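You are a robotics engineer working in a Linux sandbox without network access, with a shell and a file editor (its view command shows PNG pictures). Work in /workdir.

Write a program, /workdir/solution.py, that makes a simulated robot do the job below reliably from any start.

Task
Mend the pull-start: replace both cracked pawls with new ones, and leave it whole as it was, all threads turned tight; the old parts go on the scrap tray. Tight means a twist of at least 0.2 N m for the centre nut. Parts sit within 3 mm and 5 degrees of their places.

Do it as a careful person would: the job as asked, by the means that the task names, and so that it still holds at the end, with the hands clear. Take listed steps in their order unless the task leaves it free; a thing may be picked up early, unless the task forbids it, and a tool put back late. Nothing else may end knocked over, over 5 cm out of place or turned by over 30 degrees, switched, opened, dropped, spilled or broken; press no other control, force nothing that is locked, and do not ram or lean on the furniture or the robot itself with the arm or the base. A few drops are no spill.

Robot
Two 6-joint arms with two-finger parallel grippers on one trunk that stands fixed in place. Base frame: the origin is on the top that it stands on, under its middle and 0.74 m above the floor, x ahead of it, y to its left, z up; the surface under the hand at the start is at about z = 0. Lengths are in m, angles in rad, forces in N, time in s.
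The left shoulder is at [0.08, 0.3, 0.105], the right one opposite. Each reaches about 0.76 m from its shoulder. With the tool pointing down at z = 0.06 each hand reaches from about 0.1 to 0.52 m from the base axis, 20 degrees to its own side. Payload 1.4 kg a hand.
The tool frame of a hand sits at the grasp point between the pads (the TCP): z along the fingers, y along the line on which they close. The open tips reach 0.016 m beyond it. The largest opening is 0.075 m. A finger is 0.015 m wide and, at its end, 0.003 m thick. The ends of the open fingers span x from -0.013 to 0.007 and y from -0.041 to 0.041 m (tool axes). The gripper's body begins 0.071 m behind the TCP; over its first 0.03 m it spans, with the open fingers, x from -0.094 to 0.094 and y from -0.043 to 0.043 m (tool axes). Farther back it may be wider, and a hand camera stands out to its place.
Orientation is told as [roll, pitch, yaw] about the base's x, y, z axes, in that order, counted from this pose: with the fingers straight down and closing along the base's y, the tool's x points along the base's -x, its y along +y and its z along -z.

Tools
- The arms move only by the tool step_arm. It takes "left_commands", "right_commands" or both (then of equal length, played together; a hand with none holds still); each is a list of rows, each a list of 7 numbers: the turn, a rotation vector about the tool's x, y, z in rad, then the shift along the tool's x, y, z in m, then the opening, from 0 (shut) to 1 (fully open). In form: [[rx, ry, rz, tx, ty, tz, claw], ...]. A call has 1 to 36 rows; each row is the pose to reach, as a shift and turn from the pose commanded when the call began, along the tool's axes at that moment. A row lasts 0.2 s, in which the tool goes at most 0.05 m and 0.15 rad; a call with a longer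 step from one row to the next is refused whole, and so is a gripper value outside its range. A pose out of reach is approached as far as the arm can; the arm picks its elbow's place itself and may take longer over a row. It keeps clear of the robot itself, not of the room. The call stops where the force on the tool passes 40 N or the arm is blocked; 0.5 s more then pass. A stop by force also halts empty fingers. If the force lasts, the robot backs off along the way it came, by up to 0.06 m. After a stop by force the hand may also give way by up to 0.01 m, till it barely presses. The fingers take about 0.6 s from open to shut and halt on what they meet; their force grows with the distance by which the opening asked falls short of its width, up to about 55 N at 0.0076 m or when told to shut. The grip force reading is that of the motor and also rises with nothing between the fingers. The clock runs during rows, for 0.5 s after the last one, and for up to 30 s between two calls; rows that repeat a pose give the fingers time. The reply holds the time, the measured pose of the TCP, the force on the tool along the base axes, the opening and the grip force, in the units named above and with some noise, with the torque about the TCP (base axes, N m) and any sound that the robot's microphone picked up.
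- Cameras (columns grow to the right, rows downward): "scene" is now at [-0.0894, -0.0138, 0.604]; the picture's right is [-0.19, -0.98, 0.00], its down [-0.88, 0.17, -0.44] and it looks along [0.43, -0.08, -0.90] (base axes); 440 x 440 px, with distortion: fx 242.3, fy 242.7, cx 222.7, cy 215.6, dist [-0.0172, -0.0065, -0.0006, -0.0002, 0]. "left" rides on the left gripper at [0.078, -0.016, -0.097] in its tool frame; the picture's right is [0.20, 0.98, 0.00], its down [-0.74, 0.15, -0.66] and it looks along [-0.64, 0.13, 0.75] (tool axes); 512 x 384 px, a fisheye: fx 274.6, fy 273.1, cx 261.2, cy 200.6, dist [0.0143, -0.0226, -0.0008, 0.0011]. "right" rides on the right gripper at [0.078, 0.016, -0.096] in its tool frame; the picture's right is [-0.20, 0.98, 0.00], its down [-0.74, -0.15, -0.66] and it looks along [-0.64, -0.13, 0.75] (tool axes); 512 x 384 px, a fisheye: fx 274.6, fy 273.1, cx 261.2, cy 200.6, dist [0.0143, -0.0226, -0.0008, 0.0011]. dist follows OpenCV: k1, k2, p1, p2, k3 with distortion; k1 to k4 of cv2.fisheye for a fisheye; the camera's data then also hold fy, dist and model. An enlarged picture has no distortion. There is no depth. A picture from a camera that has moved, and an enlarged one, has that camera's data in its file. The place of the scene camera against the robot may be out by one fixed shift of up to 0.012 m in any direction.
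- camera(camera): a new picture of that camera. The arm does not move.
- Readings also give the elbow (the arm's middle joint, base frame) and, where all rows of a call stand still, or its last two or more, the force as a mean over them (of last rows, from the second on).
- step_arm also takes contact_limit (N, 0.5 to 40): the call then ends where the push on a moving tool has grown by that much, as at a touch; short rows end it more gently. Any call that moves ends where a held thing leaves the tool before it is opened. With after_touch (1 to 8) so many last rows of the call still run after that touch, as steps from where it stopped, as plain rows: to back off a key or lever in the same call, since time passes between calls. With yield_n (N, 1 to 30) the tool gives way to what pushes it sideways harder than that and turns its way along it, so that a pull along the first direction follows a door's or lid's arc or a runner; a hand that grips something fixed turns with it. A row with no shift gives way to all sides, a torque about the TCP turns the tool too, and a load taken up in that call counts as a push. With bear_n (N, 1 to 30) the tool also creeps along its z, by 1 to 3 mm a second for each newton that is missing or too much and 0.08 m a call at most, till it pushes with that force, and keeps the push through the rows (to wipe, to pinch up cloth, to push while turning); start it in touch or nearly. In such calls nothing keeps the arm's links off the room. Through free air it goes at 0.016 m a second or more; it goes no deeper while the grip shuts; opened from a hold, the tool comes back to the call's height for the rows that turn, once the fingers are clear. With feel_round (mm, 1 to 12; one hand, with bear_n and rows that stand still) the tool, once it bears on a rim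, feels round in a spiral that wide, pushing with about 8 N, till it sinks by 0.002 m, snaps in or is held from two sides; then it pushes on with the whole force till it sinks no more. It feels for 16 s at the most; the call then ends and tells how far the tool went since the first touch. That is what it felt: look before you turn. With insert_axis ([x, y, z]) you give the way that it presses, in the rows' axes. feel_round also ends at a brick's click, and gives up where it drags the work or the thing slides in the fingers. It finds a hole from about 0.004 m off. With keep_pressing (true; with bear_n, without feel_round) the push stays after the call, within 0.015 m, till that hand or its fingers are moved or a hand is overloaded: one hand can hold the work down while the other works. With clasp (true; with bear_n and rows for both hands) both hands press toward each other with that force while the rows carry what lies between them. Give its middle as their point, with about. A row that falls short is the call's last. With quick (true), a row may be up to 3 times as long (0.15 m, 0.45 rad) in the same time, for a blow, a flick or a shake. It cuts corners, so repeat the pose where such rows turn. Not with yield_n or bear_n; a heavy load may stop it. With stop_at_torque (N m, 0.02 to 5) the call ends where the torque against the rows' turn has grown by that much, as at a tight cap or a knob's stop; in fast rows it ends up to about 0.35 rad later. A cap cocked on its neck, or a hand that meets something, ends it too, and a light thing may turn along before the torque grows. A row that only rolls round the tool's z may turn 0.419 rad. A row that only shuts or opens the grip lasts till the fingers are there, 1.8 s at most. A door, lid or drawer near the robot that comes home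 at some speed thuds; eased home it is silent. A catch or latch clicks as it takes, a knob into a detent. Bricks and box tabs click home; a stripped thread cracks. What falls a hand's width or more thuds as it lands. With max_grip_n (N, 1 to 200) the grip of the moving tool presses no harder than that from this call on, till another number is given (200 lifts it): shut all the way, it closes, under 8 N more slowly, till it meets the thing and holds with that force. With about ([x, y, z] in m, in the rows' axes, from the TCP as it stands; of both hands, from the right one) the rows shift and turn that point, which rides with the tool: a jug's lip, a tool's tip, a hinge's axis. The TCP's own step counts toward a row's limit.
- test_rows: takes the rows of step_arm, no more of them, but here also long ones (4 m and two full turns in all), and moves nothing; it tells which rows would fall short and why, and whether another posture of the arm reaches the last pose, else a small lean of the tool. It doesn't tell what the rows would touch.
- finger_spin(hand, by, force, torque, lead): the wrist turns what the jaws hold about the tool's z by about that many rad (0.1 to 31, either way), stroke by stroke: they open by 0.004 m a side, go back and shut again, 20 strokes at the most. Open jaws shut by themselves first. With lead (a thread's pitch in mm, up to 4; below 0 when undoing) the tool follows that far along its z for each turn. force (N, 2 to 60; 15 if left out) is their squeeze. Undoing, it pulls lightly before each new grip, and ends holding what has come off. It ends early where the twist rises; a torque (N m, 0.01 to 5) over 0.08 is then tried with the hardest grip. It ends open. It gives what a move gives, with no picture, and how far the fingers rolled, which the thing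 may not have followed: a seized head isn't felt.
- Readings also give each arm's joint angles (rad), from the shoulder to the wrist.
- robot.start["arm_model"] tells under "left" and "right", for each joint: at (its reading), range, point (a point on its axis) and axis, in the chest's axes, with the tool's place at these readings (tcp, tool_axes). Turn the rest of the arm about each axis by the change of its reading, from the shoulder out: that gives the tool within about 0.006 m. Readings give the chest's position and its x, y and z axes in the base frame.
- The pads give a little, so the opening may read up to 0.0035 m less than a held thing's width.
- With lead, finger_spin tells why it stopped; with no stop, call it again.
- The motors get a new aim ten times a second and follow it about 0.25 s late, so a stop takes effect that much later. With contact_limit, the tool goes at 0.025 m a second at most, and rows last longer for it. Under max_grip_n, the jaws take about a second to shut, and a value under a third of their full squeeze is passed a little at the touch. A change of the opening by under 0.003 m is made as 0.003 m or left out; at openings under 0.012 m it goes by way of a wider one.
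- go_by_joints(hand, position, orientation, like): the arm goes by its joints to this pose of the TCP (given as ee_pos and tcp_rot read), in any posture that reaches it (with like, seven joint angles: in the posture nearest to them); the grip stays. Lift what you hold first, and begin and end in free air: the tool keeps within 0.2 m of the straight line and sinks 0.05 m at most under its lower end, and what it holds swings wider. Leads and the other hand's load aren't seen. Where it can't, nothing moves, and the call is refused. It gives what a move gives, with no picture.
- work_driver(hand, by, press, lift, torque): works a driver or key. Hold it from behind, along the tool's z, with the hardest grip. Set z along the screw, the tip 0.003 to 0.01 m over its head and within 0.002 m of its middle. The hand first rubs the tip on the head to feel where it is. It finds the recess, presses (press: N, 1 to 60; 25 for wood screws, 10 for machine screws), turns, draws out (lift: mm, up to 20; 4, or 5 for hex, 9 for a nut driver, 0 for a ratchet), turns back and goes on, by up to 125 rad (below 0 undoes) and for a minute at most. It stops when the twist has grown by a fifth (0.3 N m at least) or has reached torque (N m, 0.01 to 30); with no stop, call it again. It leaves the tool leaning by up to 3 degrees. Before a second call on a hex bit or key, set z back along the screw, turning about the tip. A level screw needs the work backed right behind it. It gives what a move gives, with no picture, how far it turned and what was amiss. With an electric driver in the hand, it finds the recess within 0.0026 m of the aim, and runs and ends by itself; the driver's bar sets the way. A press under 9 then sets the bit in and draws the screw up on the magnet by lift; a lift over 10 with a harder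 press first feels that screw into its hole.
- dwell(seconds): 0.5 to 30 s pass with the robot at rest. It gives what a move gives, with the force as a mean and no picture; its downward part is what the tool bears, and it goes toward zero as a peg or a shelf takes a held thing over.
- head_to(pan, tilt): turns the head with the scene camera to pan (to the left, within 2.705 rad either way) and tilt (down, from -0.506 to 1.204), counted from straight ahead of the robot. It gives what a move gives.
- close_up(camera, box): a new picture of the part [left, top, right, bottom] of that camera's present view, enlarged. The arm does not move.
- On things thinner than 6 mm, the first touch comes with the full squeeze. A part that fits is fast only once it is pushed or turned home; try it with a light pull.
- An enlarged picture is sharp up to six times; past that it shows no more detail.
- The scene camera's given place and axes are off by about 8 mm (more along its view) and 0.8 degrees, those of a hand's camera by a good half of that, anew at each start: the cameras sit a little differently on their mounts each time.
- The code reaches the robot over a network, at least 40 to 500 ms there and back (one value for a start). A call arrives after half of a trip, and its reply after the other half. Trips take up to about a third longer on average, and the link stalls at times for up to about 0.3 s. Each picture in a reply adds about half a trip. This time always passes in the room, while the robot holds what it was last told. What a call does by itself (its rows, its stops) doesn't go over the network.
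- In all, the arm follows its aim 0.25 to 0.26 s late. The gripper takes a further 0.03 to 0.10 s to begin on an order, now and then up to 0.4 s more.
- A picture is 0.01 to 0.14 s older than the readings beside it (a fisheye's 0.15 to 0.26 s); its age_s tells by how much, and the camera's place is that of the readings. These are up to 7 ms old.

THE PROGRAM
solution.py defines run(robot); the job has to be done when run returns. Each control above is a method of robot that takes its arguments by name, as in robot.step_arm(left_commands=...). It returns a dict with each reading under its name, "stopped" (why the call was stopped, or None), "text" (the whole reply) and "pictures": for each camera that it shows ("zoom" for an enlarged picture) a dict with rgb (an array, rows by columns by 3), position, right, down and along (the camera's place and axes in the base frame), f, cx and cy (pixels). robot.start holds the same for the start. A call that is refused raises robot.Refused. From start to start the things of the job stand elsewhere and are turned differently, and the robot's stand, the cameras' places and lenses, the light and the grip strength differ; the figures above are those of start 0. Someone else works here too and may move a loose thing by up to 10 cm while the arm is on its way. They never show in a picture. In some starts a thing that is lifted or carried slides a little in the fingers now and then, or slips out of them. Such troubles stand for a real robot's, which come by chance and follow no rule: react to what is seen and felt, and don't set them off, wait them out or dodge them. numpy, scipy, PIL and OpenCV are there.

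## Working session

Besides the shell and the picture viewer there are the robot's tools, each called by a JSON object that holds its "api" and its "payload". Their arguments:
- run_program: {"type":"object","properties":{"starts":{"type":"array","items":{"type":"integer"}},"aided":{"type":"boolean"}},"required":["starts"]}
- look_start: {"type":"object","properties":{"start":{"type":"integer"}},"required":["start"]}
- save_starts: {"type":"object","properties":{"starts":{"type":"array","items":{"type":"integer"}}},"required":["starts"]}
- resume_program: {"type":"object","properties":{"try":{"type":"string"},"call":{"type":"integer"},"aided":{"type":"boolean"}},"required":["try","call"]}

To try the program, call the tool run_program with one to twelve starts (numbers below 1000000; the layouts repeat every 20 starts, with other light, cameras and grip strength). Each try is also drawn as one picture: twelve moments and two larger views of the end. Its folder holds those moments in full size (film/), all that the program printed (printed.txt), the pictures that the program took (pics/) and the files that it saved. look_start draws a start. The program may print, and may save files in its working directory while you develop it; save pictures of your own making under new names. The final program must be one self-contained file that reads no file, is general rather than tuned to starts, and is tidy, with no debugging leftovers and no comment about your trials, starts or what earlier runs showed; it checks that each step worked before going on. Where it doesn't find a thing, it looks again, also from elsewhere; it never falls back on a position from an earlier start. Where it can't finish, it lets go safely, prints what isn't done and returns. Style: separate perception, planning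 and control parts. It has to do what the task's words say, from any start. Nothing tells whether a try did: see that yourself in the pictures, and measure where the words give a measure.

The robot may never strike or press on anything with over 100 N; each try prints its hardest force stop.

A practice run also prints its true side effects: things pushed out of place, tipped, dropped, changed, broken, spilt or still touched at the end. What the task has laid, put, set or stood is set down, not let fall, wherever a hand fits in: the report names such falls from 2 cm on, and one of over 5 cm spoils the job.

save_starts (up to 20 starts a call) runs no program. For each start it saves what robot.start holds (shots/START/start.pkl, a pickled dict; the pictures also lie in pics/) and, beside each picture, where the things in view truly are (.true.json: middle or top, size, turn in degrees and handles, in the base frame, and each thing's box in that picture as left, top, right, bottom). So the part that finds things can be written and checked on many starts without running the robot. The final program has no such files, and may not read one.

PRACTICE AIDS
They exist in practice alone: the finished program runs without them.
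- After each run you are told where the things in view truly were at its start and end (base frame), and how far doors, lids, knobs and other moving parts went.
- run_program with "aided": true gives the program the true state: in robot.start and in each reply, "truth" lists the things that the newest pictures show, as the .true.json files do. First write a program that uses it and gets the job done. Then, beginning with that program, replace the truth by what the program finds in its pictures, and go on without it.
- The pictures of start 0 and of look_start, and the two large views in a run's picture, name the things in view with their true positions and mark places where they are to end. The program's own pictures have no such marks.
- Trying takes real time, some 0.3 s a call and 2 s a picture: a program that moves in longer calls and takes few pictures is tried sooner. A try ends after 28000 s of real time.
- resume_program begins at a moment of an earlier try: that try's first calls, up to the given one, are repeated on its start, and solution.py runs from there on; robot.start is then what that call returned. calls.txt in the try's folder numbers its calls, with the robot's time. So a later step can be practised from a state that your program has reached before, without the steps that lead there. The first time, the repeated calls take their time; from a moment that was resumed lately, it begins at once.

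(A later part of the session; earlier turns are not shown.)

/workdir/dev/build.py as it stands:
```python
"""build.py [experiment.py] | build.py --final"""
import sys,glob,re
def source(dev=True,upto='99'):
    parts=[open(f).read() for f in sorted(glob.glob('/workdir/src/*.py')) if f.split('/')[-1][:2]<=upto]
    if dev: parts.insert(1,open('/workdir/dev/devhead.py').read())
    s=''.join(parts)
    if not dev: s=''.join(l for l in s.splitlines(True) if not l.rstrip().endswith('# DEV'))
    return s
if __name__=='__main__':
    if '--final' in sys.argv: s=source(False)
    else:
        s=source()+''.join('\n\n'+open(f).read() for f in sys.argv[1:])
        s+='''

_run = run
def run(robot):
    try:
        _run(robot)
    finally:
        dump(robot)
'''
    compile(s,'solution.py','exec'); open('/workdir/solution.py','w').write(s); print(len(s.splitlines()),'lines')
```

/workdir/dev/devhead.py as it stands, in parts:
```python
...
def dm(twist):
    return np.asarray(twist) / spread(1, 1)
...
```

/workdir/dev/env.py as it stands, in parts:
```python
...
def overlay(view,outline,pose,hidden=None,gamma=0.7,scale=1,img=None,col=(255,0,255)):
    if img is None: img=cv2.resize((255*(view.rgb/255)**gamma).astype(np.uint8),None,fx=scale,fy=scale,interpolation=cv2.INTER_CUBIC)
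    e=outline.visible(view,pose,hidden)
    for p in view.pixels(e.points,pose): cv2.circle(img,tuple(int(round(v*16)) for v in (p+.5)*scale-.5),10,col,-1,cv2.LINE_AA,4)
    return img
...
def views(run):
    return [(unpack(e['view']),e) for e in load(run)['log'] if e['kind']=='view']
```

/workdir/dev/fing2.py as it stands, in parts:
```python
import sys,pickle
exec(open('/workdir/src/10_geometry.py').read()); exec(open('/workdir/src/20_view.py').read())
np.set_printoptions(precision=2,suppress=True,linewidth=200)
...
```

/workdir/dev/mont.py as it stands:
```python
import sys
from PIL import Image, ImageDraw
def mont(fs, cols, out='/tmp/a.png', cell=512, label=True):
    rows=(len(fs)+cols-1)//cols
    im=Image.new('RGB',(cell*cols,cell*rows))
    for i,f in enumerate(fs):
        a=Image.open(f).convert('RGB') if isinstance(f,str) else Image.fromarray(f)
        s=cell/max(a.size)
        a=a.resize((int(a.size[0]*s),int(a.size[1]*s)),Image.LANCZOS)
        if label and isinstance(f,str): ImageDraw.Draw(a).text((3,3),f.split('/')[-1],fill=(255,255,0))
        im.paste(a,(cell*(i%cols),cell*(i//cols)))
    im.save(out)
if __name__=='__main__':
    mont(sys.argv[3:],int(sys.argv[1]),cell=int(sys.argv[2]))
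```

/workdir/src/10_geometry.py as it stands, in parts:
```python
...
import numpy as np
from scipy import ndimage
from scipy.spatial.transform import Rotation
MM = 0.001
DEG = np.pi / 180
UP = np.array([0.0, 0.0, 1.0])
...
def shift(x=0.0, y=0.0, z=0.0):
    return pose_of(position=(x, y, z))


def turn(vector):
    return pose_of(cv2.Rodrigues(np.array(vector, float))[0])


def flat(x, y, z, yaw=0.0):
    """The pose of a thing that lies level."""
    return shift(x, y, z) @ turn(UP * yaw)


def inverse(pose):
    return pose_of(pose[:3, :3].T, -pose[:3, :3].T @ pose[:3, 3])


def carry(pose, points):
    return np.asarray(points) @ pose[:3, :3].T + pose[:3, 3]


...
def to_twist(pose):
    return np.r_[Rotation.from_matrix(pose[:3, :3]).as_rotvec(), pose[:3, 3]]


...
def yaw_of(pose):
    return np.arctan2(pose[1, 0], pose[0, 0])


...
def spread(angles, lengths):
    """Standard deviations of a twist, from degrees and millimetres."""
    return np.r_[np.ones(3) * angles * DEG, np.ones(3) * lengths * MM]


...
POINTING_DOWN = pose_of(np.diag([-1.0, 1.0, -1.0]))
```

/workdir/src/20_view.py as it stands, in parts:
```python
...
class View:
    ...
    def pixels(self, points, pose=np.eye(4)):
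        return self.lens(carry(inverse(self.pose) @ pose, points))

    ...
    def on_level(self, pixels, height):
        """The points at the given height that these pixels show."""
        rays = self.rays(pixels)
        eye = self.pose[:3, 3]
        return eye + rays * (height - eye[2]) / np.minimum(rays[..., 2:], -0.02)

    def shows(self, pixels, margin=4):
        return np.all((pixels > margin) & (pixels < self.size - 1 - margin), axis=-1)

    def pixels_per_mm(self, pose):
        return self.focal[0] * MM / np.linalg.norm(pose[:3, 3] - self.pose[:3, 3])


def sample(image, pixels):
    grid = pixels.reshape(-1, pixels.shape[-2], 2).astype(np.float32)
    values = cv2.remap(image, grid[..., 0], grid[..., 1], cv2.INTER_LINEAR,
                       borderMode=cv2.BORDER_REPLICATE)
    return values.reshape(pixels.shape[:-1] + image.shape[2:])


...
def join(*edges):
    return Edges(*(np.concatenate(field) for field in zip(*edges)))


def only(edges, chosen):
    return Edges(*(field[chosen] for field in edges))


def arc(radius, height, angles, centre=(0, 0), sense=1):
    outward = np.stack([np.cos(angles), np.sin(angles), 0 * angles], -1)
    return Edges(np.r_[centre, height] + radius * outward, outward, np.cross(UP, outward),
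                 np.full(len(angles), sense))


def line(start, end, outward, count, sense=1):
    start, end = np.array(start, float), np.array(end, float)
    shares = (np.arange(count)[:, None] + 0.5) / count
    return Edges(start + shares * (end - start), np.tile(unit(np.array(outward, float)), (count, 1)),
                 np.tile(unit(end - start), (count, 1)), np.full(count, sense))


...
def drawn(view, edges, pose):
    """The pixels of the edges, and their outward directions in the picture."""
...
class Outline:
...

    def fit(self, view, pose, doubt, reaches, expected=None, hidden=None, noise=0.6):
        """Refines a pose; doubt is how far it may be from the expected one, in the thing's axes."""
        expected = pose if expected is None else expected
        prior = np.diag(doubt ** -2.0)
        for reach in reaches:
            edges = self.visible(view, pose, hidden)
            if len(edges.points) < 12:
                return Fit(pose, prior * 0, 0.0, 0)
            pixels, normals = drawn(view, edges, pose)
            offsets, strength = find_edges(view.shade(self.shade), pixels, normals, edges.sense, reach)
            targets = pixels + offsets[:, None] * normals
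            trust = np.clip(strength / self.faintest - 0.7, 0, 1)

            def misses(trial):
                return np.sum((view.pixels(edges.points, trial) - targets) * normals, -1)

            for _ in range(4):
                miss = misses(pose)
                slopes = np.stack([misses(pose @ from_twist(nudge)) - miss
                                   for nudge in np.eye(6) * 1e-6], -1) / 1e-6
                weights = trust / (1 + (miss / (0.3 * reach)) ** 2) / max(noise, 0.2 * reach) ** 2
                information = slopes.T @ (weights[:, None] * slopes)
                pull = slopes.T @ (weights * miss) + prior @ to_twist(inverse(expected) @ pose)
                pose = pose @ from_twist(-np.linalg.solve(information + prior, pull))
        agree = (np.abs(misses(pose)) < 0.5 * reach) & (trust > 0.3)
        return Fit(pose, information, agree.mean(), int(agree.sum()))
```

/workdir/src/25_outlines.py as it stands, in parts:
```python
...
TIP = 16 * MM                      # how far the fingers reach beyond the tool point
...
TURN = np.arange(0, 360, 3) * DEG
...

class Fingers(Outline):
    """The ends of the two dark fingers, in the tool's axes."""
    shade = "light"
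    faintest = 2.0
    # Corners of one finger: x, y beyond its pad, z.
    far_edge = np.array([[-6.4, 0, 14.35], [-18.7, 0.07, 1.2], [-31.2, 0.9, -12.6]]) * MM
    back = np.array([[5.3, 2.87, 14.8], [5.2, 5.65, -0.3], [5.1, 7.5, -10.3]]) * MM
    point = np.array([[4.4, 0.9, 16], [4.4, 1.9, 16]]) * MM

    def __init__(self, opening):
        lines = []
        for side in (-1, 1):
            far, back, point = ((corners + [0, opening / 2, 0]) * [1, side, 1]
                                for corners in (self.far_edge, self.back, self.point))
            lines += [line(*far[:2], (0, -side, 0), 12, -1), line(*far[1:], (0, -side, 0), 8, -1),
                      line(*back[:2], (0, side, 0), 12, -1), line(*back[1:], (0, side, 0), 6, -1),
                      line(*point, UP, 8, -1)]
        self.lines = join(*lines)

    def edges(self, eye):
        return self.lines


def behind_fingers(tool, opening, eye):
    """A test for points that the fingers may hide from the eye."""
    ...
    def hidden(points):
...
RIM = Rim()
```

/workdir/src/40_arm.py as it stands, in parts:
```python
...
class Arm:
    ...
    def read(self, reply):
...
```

View /tmp/a.png

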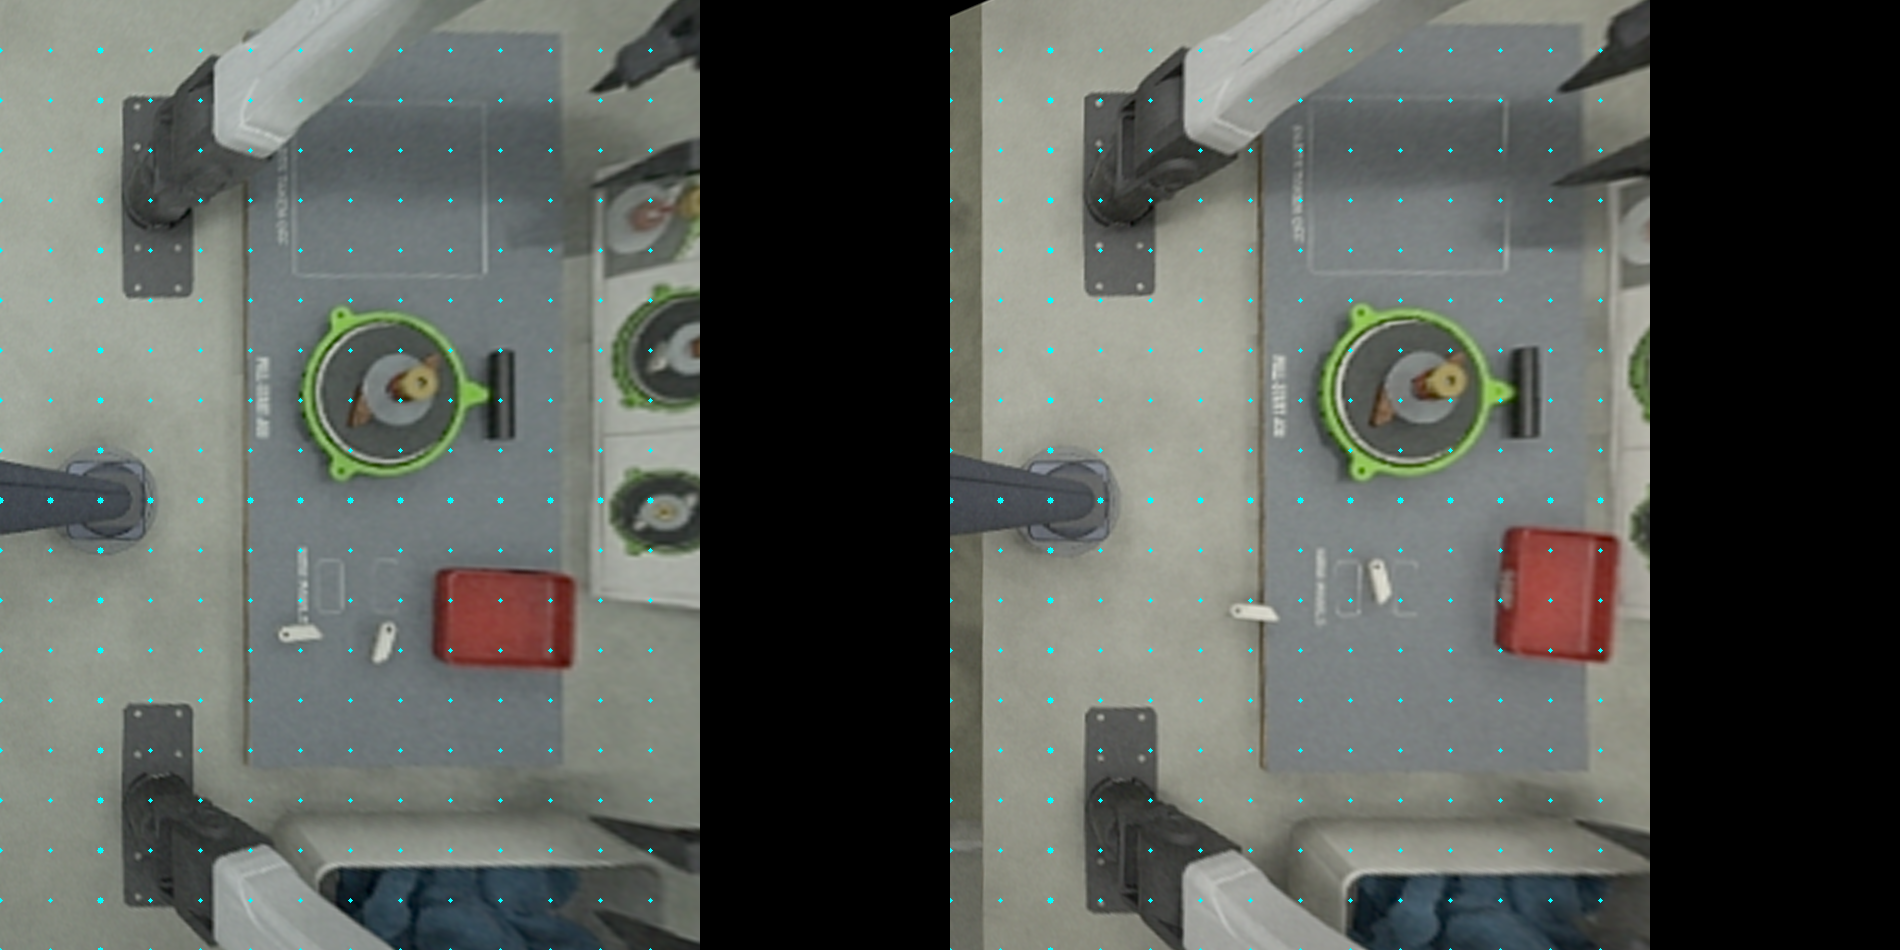

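```bash
cd /workdir; python3 - <<'E'
s=open('src/20_view.py').read()
s=s.replace('''    def fit(self, view, pose, doubt, reaches''','''    def search(self, view, middle, radius, yaws, step, hidden=None):
        """Likely level poses within radius of the middle pose, at its height; the best first."""
        plane = middle[2, 3] + self.height / 2
        cells = int((radius + self.reach) / step) + 2
        axis = np.arange(-cells, cells + 1) * step
        grid = np.stack(np.meshgrid(middle[0, 3] + axis, middle[1, 3] + axis, plane), -1)[:, :, 0]
        blur = max(0.5, 0.5 * step / MM * view.pixels_per_mm(middle))
        shade = view.shade("light" if self.shade == "colour" else self.shade)
        image = sample(cv2.GaussianBlur(shade, (0, 0), blur), view.pixels(grid))
        field = -(cv2.Sobel(image, -1, 1, 0) + 1j * cv2.Sobel(image, -1, 0, 1)) / 8
        power = 2 if self.shade == "colour" else 1
        field = (field / (np.abs(field) + 0.7 * self.faintest)) ** power * view.shows(view.pixels(grid))
        scores = []
        for yaw in yaws:
            pose = flat(*middle[:3, 3], yaw)
            edges = self.edges(carry(inverse(pose), view.pose[:3, 3]))
            if hidden is not None and radius < 3 * self.reach:
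                edges = only(edges, ~hidden(carry(pose, edges.points)))
            places = view.on_level(view.pixels(edges.points, pose), plane)[:, :2] - middle[:2, 3]
            half = int(np.abs(places).max(initial=step) / step) + 1
            kernel = np.zeros((2 * half + 1,) * 2, complex)
            columns, rows = np.round(places / step).astype(int).T + half
            np.add.at(kernel, (rows, columns), (edges.outward @ [1, 1j, 0] * np.exp(1j * yaw)) ** power)
            scores.append(signal.correlate(field, kernel, "same", "fft").real / max(len(places), 20))
        best = np.max(scores, 0) * (np.abs(axis) <= radius) * (np.abs(axis) <= radius)[:, None]
        peaks = np.argwhere((best == ndimage.maximum_filter(best, int(self.reach / step / 2) * 2 + 1)) & (best > 0.15))
        peaks = sorted(map(tuple, peaks), key=lambda peak: -best[peak])[:5]
        return [flat(*grid[peak][:2], middle[2, 3], yaws[np.argmax([score[peak] for score in scores])])
                for peak in peaks]

    def fit(self, view, pose, doubt, reaches''')
open('src/20_view.py','w').write(s)
s=open('src/10_geometry.py').read()
s=s.replace('from scipy import ndimage','from scipy import ndimage, signal')
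open('src/10_geometry.py','w').write(s)
s=open('src/25_outlines.py').read()
s=s.replace('''class Fingers(Outline):''','''class Prism(Outline):
    """A low body with upright, bevelled walls, known by its silhouette.  Its foot is at z = 0."""

    def __init__(self, contour, height, bevel, shade, faintest, tint):
        self.contour, self.height, self.shade, self.faintest, self.tint = contour, height, shade, faintest, tint
        self.insets = np.array([bevel, 0, 0, bevel])
        self.levels = np.array([0, bevel, height - bevel, height])
        self.reach = np.linalg.norm(contour.points, axis=1).max()

    def edges(self, eye):
        points, outward = self.contour.points, self.contour.outward
        towards = eye - points
        corner = np.argmin(np.outer(towards[:, 2], self.insets)
                           + np.outer(np.sum(towards * outward, -1), self.levels), axis=1)
        return self.contour._replace(points=points - self.insets[corner, None] * outward
                                     + self.levels[corner, None] * UP)


def polygon(corners, spacing):
    """The straight edges through corners (mm) that run counterclockwise round a thing."""
    corners = np.c_[corners, np.zeros(len(corners))] * MM
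    return join(*(line(start, end, np.cross(end - start, UP), max(2, int(np.linalg.norm(end - start) / spacing)))
                  for start, end in zip(corners, corners[1:])))


def disc(radius, sense=1):
    return arc(radius * MM, 0, TURN, sense=sense)


class Fingers(Outline):''')
s+='''PAWL_CONTOUR = join(arc(6.5 * MM, 0, np.arange(94, 270, 7.5) * DEG),
                    polygon([(0, -6.5), (32.5, -6.5), (34.5, -3.5), (26.5, 6.5), (0, 6.5)], 0.9 * MM))
NEW_PAWL = Prism(PAWL_CONTOUR, 12 * MM, 0.8 * MM, "light", 3.0, None)
OLD_PAWL = Prism(PAWL_CONTOUR, 12 * MM, 0.8 * MM, "brown", 2.0, None)
RETAINER = Prism(disc(32, 0), 2.8 * MM, 0.5 * MM, "colour", 2.5, None)
WASHER = Prism(disc(14), 7 * MM, 0.8 * MM, "red", 2.5, None)
NUT = Prism(disc(13.7), 14 * MM, 0.8 * MM, "brass", 2.0, None)
'''
open('src/25_outlines.py','w').write(s)
E
cat > dev/parts1.py <<'E'
exec(open('/workdir/dev/env.py').read())
def pairs(run):
    V=views(run); out=[]
    for k in range(1,len(V)):
        if 'joints' not in V[k][1] and 'joints' in V[k-1][1]: out.append((V[k-1][0],V[k][0],V[k-1][1]))
    return out
def housing_in(w,e,guess):
    hid=behind_fingers(w.pose@inverse(e['mount']),e['opening'],w.pose[:3,3])
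    best=max((RIM.fit(w,guess@turn([0,0,a*DEG]),spread(3,5),(9,6,4,2.5,1.5),hidden=hid) for a in (-4,0,4)),key=lambda f:f.count)
    return best.pose,hid
E
cat > /tmp/t.py <<'E'
exec(open('/workdir/dev/parts1.py').read())
ims=[]
for run in ('007_start3','007_start2'):
    P=pairs(run)[1:]
    w,z,e=P[-1]; c=(w.pose@inverse(e['mount']))[:3,3]; G=flat(c[0],c[1],0,2*DEG)
    for k,O,seat in ((4,WASHER,flat(0,0,0.065)),(5,WASHER,flat(0,0,0.065)),(4,RETAINER,flat(0,0,0.053)),(9,RETAINER,flat(0,0,0.053)),(10,RETAINER,flat(0,0,0.053)),(1,NUT,flat(0,0,0.092)),
        (14,OLD_PAWL,flat(-.025,0,.041,-105*DEG)),(14,OLD_PAWL,flat(.025,0,.041,75*DEG)),(15,OLD_PAWL,flat(-.025,0,.041,-105*DEG)),(15,OLD_PAWL,flat(.025,0,.041,75*DEG)),(17,OLD_PAWL,flat(-.025,0,.041,-105*DEG)),(17,OLD_PAWL,flat(.025,0,.041,75*DEG))):
        w,z,e=P[k]; H,hid=housing_in(w,e,G)
        t=time.time(); c=O.search(z,H@seat,0.012,np.arange(0,360,10)*DEG if O is OLD_PAWL else [yaw_of(H@seat)],0.7e-3,hid); t=time.time()-t
        f=O.fit(z,c[0],spread([3,3,10],3),(8,5,3,2),hidden=hid)
        print(run,k,round(t,2),dm(to_twist(inverse(H@seat)@c[0])),dm(to_twist(inverse(H@seat)@f.pose)),round(f.support,2),f.count)
        if run=='007_start3': ims.append(overlay(z,O,f.pose,hid))
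mont(ims,4,cell=500)
E
python3 /tmp/t.py
```

```text
007_start3 4 0.0 [-0.06 -0.05  0.    0.    0.    0.  ] [-0.09 -0.49  0.02 -0.15  0.07  1.03] 0.98 118
007_start3 5 0.0 [ 0.01 -0.01 -0.    0.7  -0.03  0.  ] [-0.41 -0.23 -0.01  0.2  -0.01  0.71] 1.0 88
007_start3 4 0.01 [-0.06 -0.05  0.    0.67 -0.73  0.  ] [ 0.76  1.39  0.26  0.88 -0.67 -0.12] 0.89 104
007_start3 9 0.0 [-0.01 -0.09  0.    0.67 -0.73  0.  ] [ 0.75  1.41  0.29  0.84 -0.71 -0.14] 0.9 104
007_start3 10 0.0 [ 0.02  0.    0.    1.37 -0.76 -0.  ] [ 0.82  1.52  0.07  1.18 -0.69  0.07] 0.83 76
007_start3 1 0.0 [-0.02  0.06 -0.    0.89  4.16 -0.  ] [ -4.26   0.39 -10.21   0.48   3.54  -0.11] 0.46 44
007_start3 14 0.06 [ 0.01 -0.1   2.38  0.15 -0.68  0.  ] [-0.81 -0.66  0.31  0.26 -0.29  0.12] 0.93 100
007_start3 14 0.06 [-0.01  0.1   2.38  0.3  -1.37 -0.  ] [-1.44  1.37 -0.21  0.79  0.05  1.95] 0.94 101
007_start3 15 0.06 [ 0.04 -0.    2.36  0.15 -0.68 -0.  ] [ 2.62 -1.65 -0.32 -0.32 -0.2   1.37] 0.99 106
007_start3 15 0.06 [-0.04  0.    2.36  0.15 -0.68  0.  ] [-2.25 -0.53  0.16  0.46  0.81  1.84] 0.97 104
007_start3 17 0.06 [-0.04  0.03  2.37  0.15 -0.68  0.  ] [-1.23  1.41 -0.04  0.7   0.11  1.63] 0.88 94
007_start3 17 0.06 [ 0.04 -0.03  2.37  0.98 -1.22 -0.  ] [-2.83 -0.17 -0.42 -0.52 -0.5   1.02] 0.87 93
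007_start2 4 0.0 [-0.08 -0.08  0.    0.67 -0.73  0.  ] [-0.06 -0.57  0.    0.   -0.26  1.  ] 1.0 120
007_start2 5 0.0 [ 0.01 -0.03 -0.    0.73  0.67  0.  ] [-0.6  -0.27  0.    0.05  0.58  0.55] 1.0 81
007_start2 4 0.0 [-0.08 -0.08  0.    0.67 -0.73  0.  ] [ 0.36  0.98  0.12  0.21 -0.36  1.05] 0.95 108
007_start2 9 0.0 [-0.07 -0.09  0.    0.67 -0.73  0.  ] [ 0.41  0.94 -0.62  0.18 -0.28  1.08] 0.92 104
007_start2 10 0.0 [-0.03 -0.01  0.    0.7  -0.03  0.  ] [0.16 1.39 0.11 0.48 0.13 0.99] 0.92 85
007_start2 1 0.0 [-0.07  0.03 -0.    0.11  2.8  -0.  ] [-5.45  0.93 -4.44 -0.3   2.13 -0.39] 0.65 53
007_start2 14 0.06 [ 0.07 -0.05  2.91  0.84 -0.53  0.  ] [ 2.19 -1.23  0.75 -0.33  0.46  1.13] 0.92 98
007_start2 14 0.06 [-0.07  0.05  2.91  0.31 -1.36  0.  ] [-1.56  0.34  0.05  0.68 -0.32  1.53] 1.0 107
007_start2 15 0.06 [ 0.06 -0.    2.9   0.84 -0.53 -0.  ] [ 3.24 -1.94 -0.06 -0.02 -0.08  1.57] 0.98 105
007_start2 15 0.06 [-0.06  0.    2.9   0.31 -1.36  0.  ] [-1.15 -0.64  0.31  0.29  0.85  2.01] 0.99 106
007_start2 17 0.06 [-0.08  0.03  2.93  0.84 -0.53  0.  ] [ 1.18 -0.12  0.7   1.22  0.89  1.64] 0.96 103
007_start2 17 0.06 [ 0.08 -0.03  2.93  0.31 -1.36 -0.  ] [-0.1  -1.08  0.2  -0.35 -0.48  0.72] 0.97 104
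```

View /tmp/a.png

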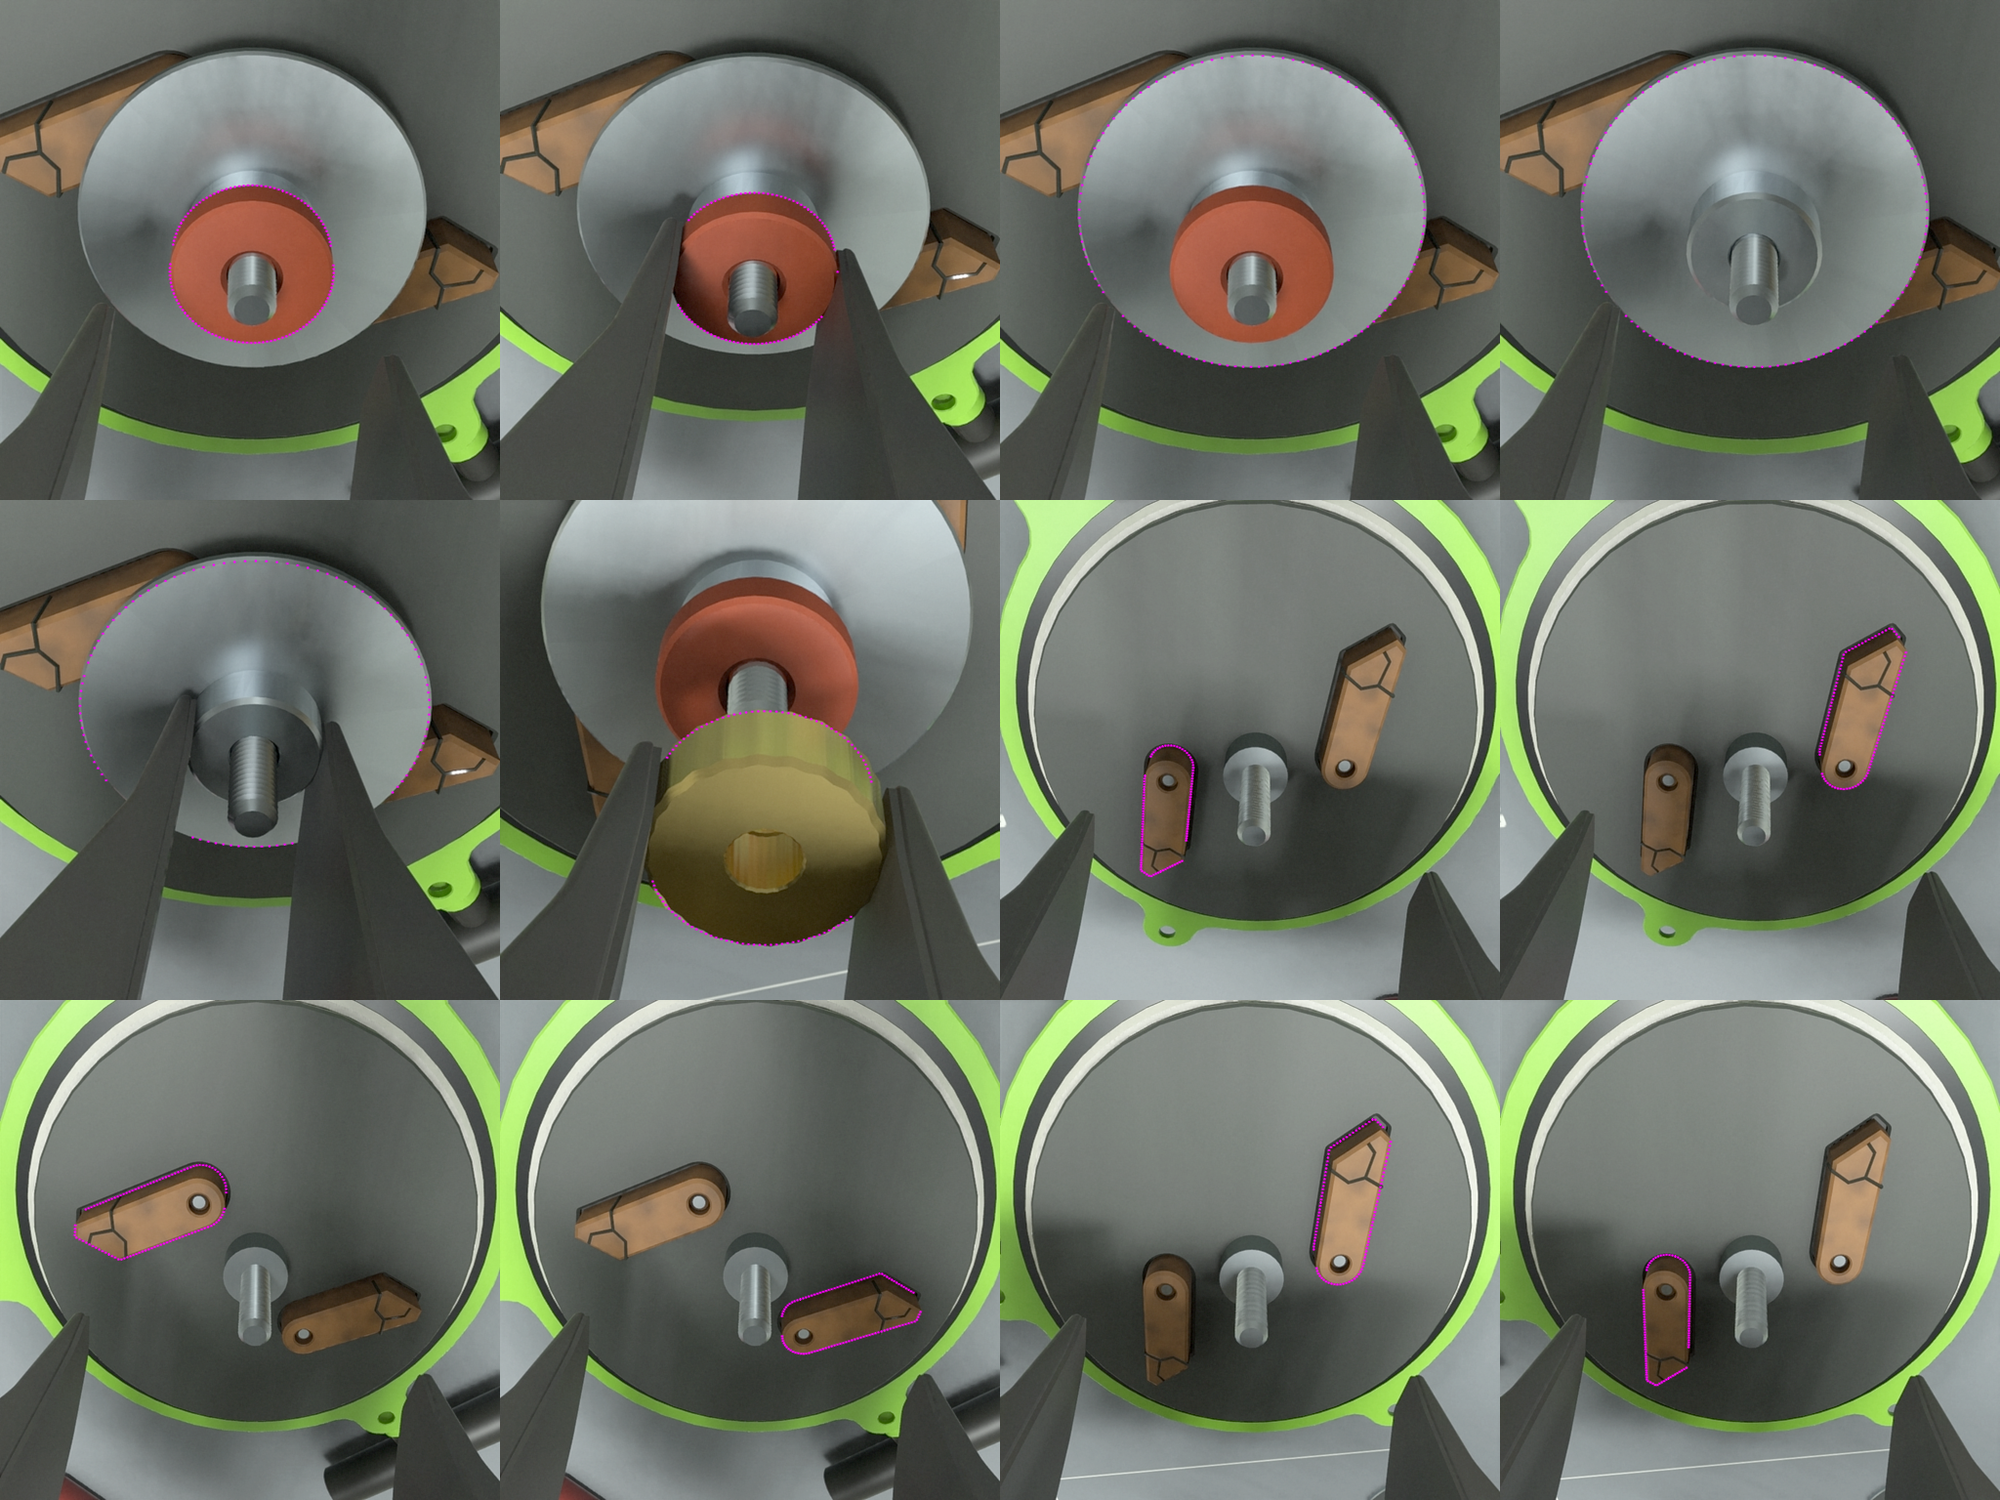

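```bash
cd /workdir; cat > /tmp/t.py <<'E'
exec(open('/workdir/dev/parts1.py').read())
np.set_printoptions(precision=1)
class Flat(Prism):
    def edges(self,eye): return self.contour._replace(points=self.contour.points+self.height*UP)
D={}
for run in ('007_start3','007_start2'):
    P=pairs(run)[1:]
    w,z,e=P[-1]; c=(w.pose@inverse(e['mount']))[:3,3]; G=flat(c[0],c[1],0,2*DEG)
    D[run]=[(w,z,e)+housing_in(w,e,G) for w,z,e in P]
def show(O,ks,zs,reaches=(8,5,3,2)):
  for run in D:
    out=[]
    for k,z0 in zip(ks,zs):
        w,z,e,H,hid=D[run][k]; tool=w.pose@inverse(e['mount'])
        if z0 is None: g=flat(*tool[:2,3],tool[2,3]-TIP-HZ,yaw_of(tool@POINTING_DOWN)); ref=tool@POINTING_DOWN@shift(0,0,-TIP-HZ)
        elif z0<0.02: g=flat(*tool[:2,3],z0,yaw_of(tool@POINTING_DOWN)); ref=g
        else: g=flat(*H[:2,3],z0,yaw_of(tool@POINTING_DOWN)); ref=g
        c=O.search(z,g,0.012,[yaw_of(g)],0.7e-3,hid)
        f=O.fit(z,c[0],spread([3,3,0.1],3),reaches,hidden=hid)
        out.append(f"{k}:{dm(to_twist(inverse(ref)@f.pose))[[0,1,3,4,5]]}{f.support:.2f}")
    print('  ',' '.join(out))
HZ=0.004
for R,h in ((32,2.4),(31.7,2.6),(31.5,2.8)):
    print('retainer',R,h); show(Flat(disc(R,0),h*MM,0,'colour',2.5,None),(4,9,10,11,12,13),(.053,.053,.053,None,None,.011))
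HZ=0.0005
for R,h,b in ((14,7,.8),(13.8,6.5,.6),(14,6.5,1.0),(14.1,6.5,.6)):
    print('washer',R,h,b); show(Prism(disc(R),h*MM,b*MM,'red',2.5,None),(4,5,6,7,8),(.065,.065,None,None,.011))
HZ=0.002
for R,h,b in ((13.7,14,.8),(13.6,14,.6),(13.8,14,.8)):
    print('nut',R,h,b); show(Prism(disc(R),h*MM,b*MM,'brass',2.,None),(0,1,2,3),(None,None,None,.011),(10,7,5,5))
E
python3 /tmp/t.py
```

```text
retainer 32 2.4
   4:[-0.2  0.6  0.8  0.1 -0.1]0.87 9:[-0.2  0.4  0.9  0.1 -0.4]0.85 10:[-0.3  0.6  0.8  0.3  0. ]0.80 11:[-0.2  1.   0.   0.2  0.5]0.77 12:[ 0.3 -7.   2.2  0.3 -0.4]0.97 13:[ 0.2  0.   1.3  2.2 -0.3]0.97
   4:[-0.1 -0.2  0.3 -0.2  0.8]0.99 9:[-0.1 -0.1  0.2 -0.1  0.8]0.98 10:[-0.5 -0.1 -0.1  0.3  0.6]1.00 11:[-0.3  0.1 -0.3 -0.   0.9]1.00 12:[ 1.  -0.4  0.5  0.  -0.2]0.80 13:[ 0.2  0.1  1.   0.3 -0.5]0.95
retainer 31.7 2.6
   4:[-0.1  0.6  0.1 -0.1  1. ]0.86 9:[-0.2  0.4  0.1 -0.   0.8]0.85 10:[-0.3  0.6  0.   0.1  0.9]0.80 11:[ 0.6  0.3 -0.1  0.2  0.4]0.87 12:[ 0.3 -7.   1.4  0.1  0.5]0.97 13:[0.2 0.  0.5 2.  0.8]0.97
   4:[-0.1 -0.2 -0.5 -0.4  2. ]0.99 9:[-0.1 -0.1 -0.6 -0.3  2. ]0.98 10:[-0.5 -0.1 -0.8  0.1  1.5]1.00 11:[-0.3  0.1 -1.  -0.3  1.8]1.00 12:[ 1.  -0.3 -0.2 -0.2  0.6]0.80 13:[0.2 0.1 0.3 0.  0.6]0.95
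retainer 31.5 2.8
   4:[-0.2  0.6 -0.4 -0.2  1.7]0.87 9:[-0.2  0.5 -0.4 -0.1  1.5]0.87 10:[-0.3  0.6 -0.4  0.   1.4]0.80 11:[ 0.6  0.3 -0.6  0.1  0.9]0.87 12:[ 0.3 -7.   1.   0.   0.9]0.97 13:[0.2 0.  0.  1.9 1.5]0.96
   4:[-0.1 -0.2 -1.  -0.5  2.7]0.99 9:[-0.1 -0.1 -1.1 -0.5  2.7]0.98 10:[-0.5 -0.1 -1.3 -0.   2. ]1.00 11:[-0.3  0.1 -1.5 -0.4  2.3]1.00 12:[-0.2  0.1 -0.2  0.1  0.9]0.97 13:[ 0.2  0.1 -0.2 -0.1  1.3]0.94
washer 14 7 0.8
   4:[ 0.3 -0.3 -0.1 -0.1  1.1]0.99 5:[-0.1 -0.4  0.1  0.2  0.7]1.00 6:[ 0.1 -0.8  0.2  0.6  1.7]0.92 7:[-0.2 -0.8  0.1 -0.   1.8]0.99 8:[-0.  -0.5 -0.3  0.5  1.7]0.97
   4:[ 0.4 -0.3  0.3 -0.2  1. ]1.00 5:[-0.3 -0.6 -0.4  0.5  0.6]1.00 6:[-0.1 -0.7 -0.6  0.   0.6]0.95 7:[-0.1 -0.9 -0.5  0.1  0.3]1.00 8:[ 0.5 -0.5 -1.3 -0.8  1.7]0.98
washer 13.8 6.5 0.6
   4:[ 0.3 -0.4 -1.2 -0.3  3.2]0.99 5:[-0.1 -0.5 -1.  -0.1  2.5]0.96 6:[ 0.1 -0.9 -0.9  0.4  3.4]0.92 7:[-0.2 -1.  -1.  -0.3  3.5]0.96 8:[ 0.  -0.5 -1.4  0.3  3.8]0.97
   4:[ 0.4 -0.4 -0.8 -0.5  3.2]1.00 5:[-0.3 -0.6 -1.6  0.1  2.4]1.00 6:[-0.2 -0.9 -1.7 -0.3  2.4]0.94 7:[-0.1 -1.  -1.6 -0.3  2.1]1.00 8:[ 0.5 -0.5 -2.4 -1.1  3.8]0.98
washer 14 6.5 1.0
   4:[ 0.7 -2.2 -0.4 -0.1  2.1]0.98 5:[ 0.2 -2.  -0.4  0.   1.8]1.00 6:[ 0.4 -2.4 -0.3  0.5  2.7]0.93 7:[ 0.1 -2.4 -0.4 -0.2  2.8]0.99 8:[ 0.4 -2.3 -0.7  0.5  2.7]0.97
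   4:[ 0.9 -2.1 -0.  -0.3  2.1]0.98 5:[ 0.3 -2.1 -0.9  0.3  1.7]1.00 6:[ 0.4 -2.5 -1.1 -0.1  1.6]0.95 7:[ 0.4 -2.6 -0.9 -0.1  1.3]1.00 8:[ 1.  -2.3 -1.6 -0.9  2.7]0.97
washer 14.1 6.5 0.6
   4:[ 0.4 -0.6  0.4  0.   0.5]0.98 5:[-0.  -0.7  0.6  0.3  0.4]1.00 6:[ 0.2 -1.   0.6  0.7  1.3]0.92 7:[-0.1 -1.1  0.6  0.1  1.4]1.00 8:[ 0.1 -0.7  0.2  0.6  1.1]0.97
   4:[ 0.5 -0.6  0.8 -0.   0.5]1.00 5:[-0.2 -0.8  0.1  0.6  0.2]1.00 6:[ 0.  -1.  -0.2  0.2  0.2]0.95 7:[ 0.  -1.2 -0.   0.2 -0.2]1.00 8:[ 0.6 -0.8 -0.8 -0.6  1.1]0.97
nut 13.7 14 0.8
   0:[ 7.8  0.6  2.6  1.5 -0.4]0.65 1:[-1.1  7.2  2.   0.2 -1.3]0.91 2:[-0.7  6.8  1.9  0.4 -1.4]0.99 3:[-1.4  8.3  1.5 -0.3  1. ]0.97
   0:[-3.   1.3 -1.8 -0.8  4.2]0.72 1:[-1.9  7.1  1.2  0.4 -2.6]0.93 2:[-1.5  6.7  1.3  0.6 -2.7]1.00 3:[-1.7  8.2  0.9  0.4  0.8]0.98
nut 13.6 14 0.6
   0:[ 6.9  1.5  2.4  1.4 -0.4]0.61 1:[-1.1  7.9  1.9  0.2 -1.4]0.93 2:[-0.7  7.6  1.8  0.4 -1.4]0.98 3:[-1.   9.3  1.3 -0.2  1.1]0.94
   0:[-3.2  2.  -1.9 -0.7  4.1]0.71 1:[-2.2  7.8  1.1  0.4 -2.6]0.92 2:[-1.8  7.4  1.2  0.5 -2.8]1.00 3:[-1.8  9.   0.8  0.4  0.9]0.95
nut 13.8 14 0.8
   0:[ 7.6  1.3  2.8  1.5 -0.8]0.67 1:[-1.1  7.1  2.5  0.3 -2. ]0.91 2:[-0.6  6.7  2.4  0.5 -2. ]1.00 3:[-1.4  8.2  2.  -0.2  0.2]0.97
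   0:[-2.7  1.  -1.2 -0.6  3.4]0.72 1:[-1.8  7.1  1.6  0.6 -3.2]0.94 2:[-1.5  6.6  1.7  0.7 -3.3]1.00 3:[-1.6  8.1  1.5  0.6  0. ]0.98
```

```bash
cd /workdir; cat > /tmp/t2.py <<'E'
src=open('/tmp/t.py').read().split('HZ=0.004')[0]; exec(src)
HZ=0.0
for R,h,b in ((13.7,12,.8),(13.7,11.5,.8),(13.8,12,.8),(13.7,12,.5)):
    print('nut',R,h,b); show(Prism(disc(R),h*MM,b*MM,'brass',2.,None),(1,2,3),(None,None,.011),(10,7,5,5))
O=Flat(disc(32,0),2.4*MM,0,'colour',2.5,None); ims=[]
for run in D:
    for k,z0 in ((9,.053),(10,.053),(11,None),(12,None),(13,.011)):
        w,z,e,H,hid=D[run][k]; tool=w.pose@inverse(e['mount'])
        g=flat(*tool[:2,3],tool[2,3]-TIP-0.004,yaw_of(tool@POINTING_DOWN)) if z0 is None else flat(*(tool if z0<.02 else H)[:2,3],z0,yaw_of(tool@POINTING_DOWN))
        f=O.fit(z,O.search(z,g,0.012,[yaw_of(g)],0.7e-3,hid)[0],spread([3,3,0.1],3),(8,5,3,2),hidden=hid)
        a=np.arange(0,360,0.5)*DEG; e_=arc(32*MM,2.4*MM,a); px,n=drawn(z,e_,f.pose)
        im=sample((255*(z.rgb/255)**.7).astype(np.uint8),px[None]+np.arange(-20,20,0.5)[:,None,None]*n[None]); im[40,::12]=(255,0,255); ims.append(im)
from PIL import Image
Image.fromarray(cv2.resize(np.vstack(ims),None,fx=2,fy=1.5)).save('/tmp/a.png')
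E
python3 /tmp/t2.py
```

```text
nut 13.7 12 0.8
   1:[-0.1  3.4  0.3 -0.1  0.6]0.89 2:[-0.2  2.9  0.3  0.   0.4]0.99 3:[-0.4  4.5 -0.  -0.5  5.2]1.00
   1:[-0.3  3.2 -0.3 -0.  -0.8]0.90 2:[-1.7  2.6 -0.3 -0.1 -0.8]1.00 3:[-1.2  4.2 -0.5 -0.1  5. ]1.00
nut 13.7 11.5 0.8
   1:[ 0.   2.6 -0.1 -0.2  1.5]0.88 2:[-0.1  1.9 -0.  -0.1  1.2]0.98 3:[-0.2  3.4 -0.3 -0.6  6.1]1.00
   1:[-1.3  2.4 -0.9 -0.3  0.3]0.90 2:[-1.9  1.6 -0.7 -0.2  0.1]1.00 3:[-0.8  3.1 -0.8 -0.2  6. ]1.00
nut 13.8 12 0.8
   1:[-0.3  3.4  0.8 -0.  -0. ]0.91 2:[-0.2  2.8  0.8  0.1 -0.3]1.00 3:[-0.4  4.4  0.5 -0.4  4.4]1.00
   1:[-0.8  3.2  0.   0.  -1.3]0.93 2:[-1.3  2.5  0.2  0.1 -1.5]1.00 3:[-1.1  4.   0.   0.1  4.2]1.00
nut 13.7 12 0.5
   1:[-0.4  4.3  0.9  0.  -0.4]0.93 2:[-0.3  3.9  0.9  0.1 -0.5]0.99 3:[-0.7  5.7  0.4 -0.4  4.3]0.99
   1:[-0.8  4.4  0.1  0.1 -1.6]0.93 2:[-1.5  3.7  0.2  0.1 -1.7]0.99 3:[-1.5  5.4 -0.1  0.   4.2]1.00
```

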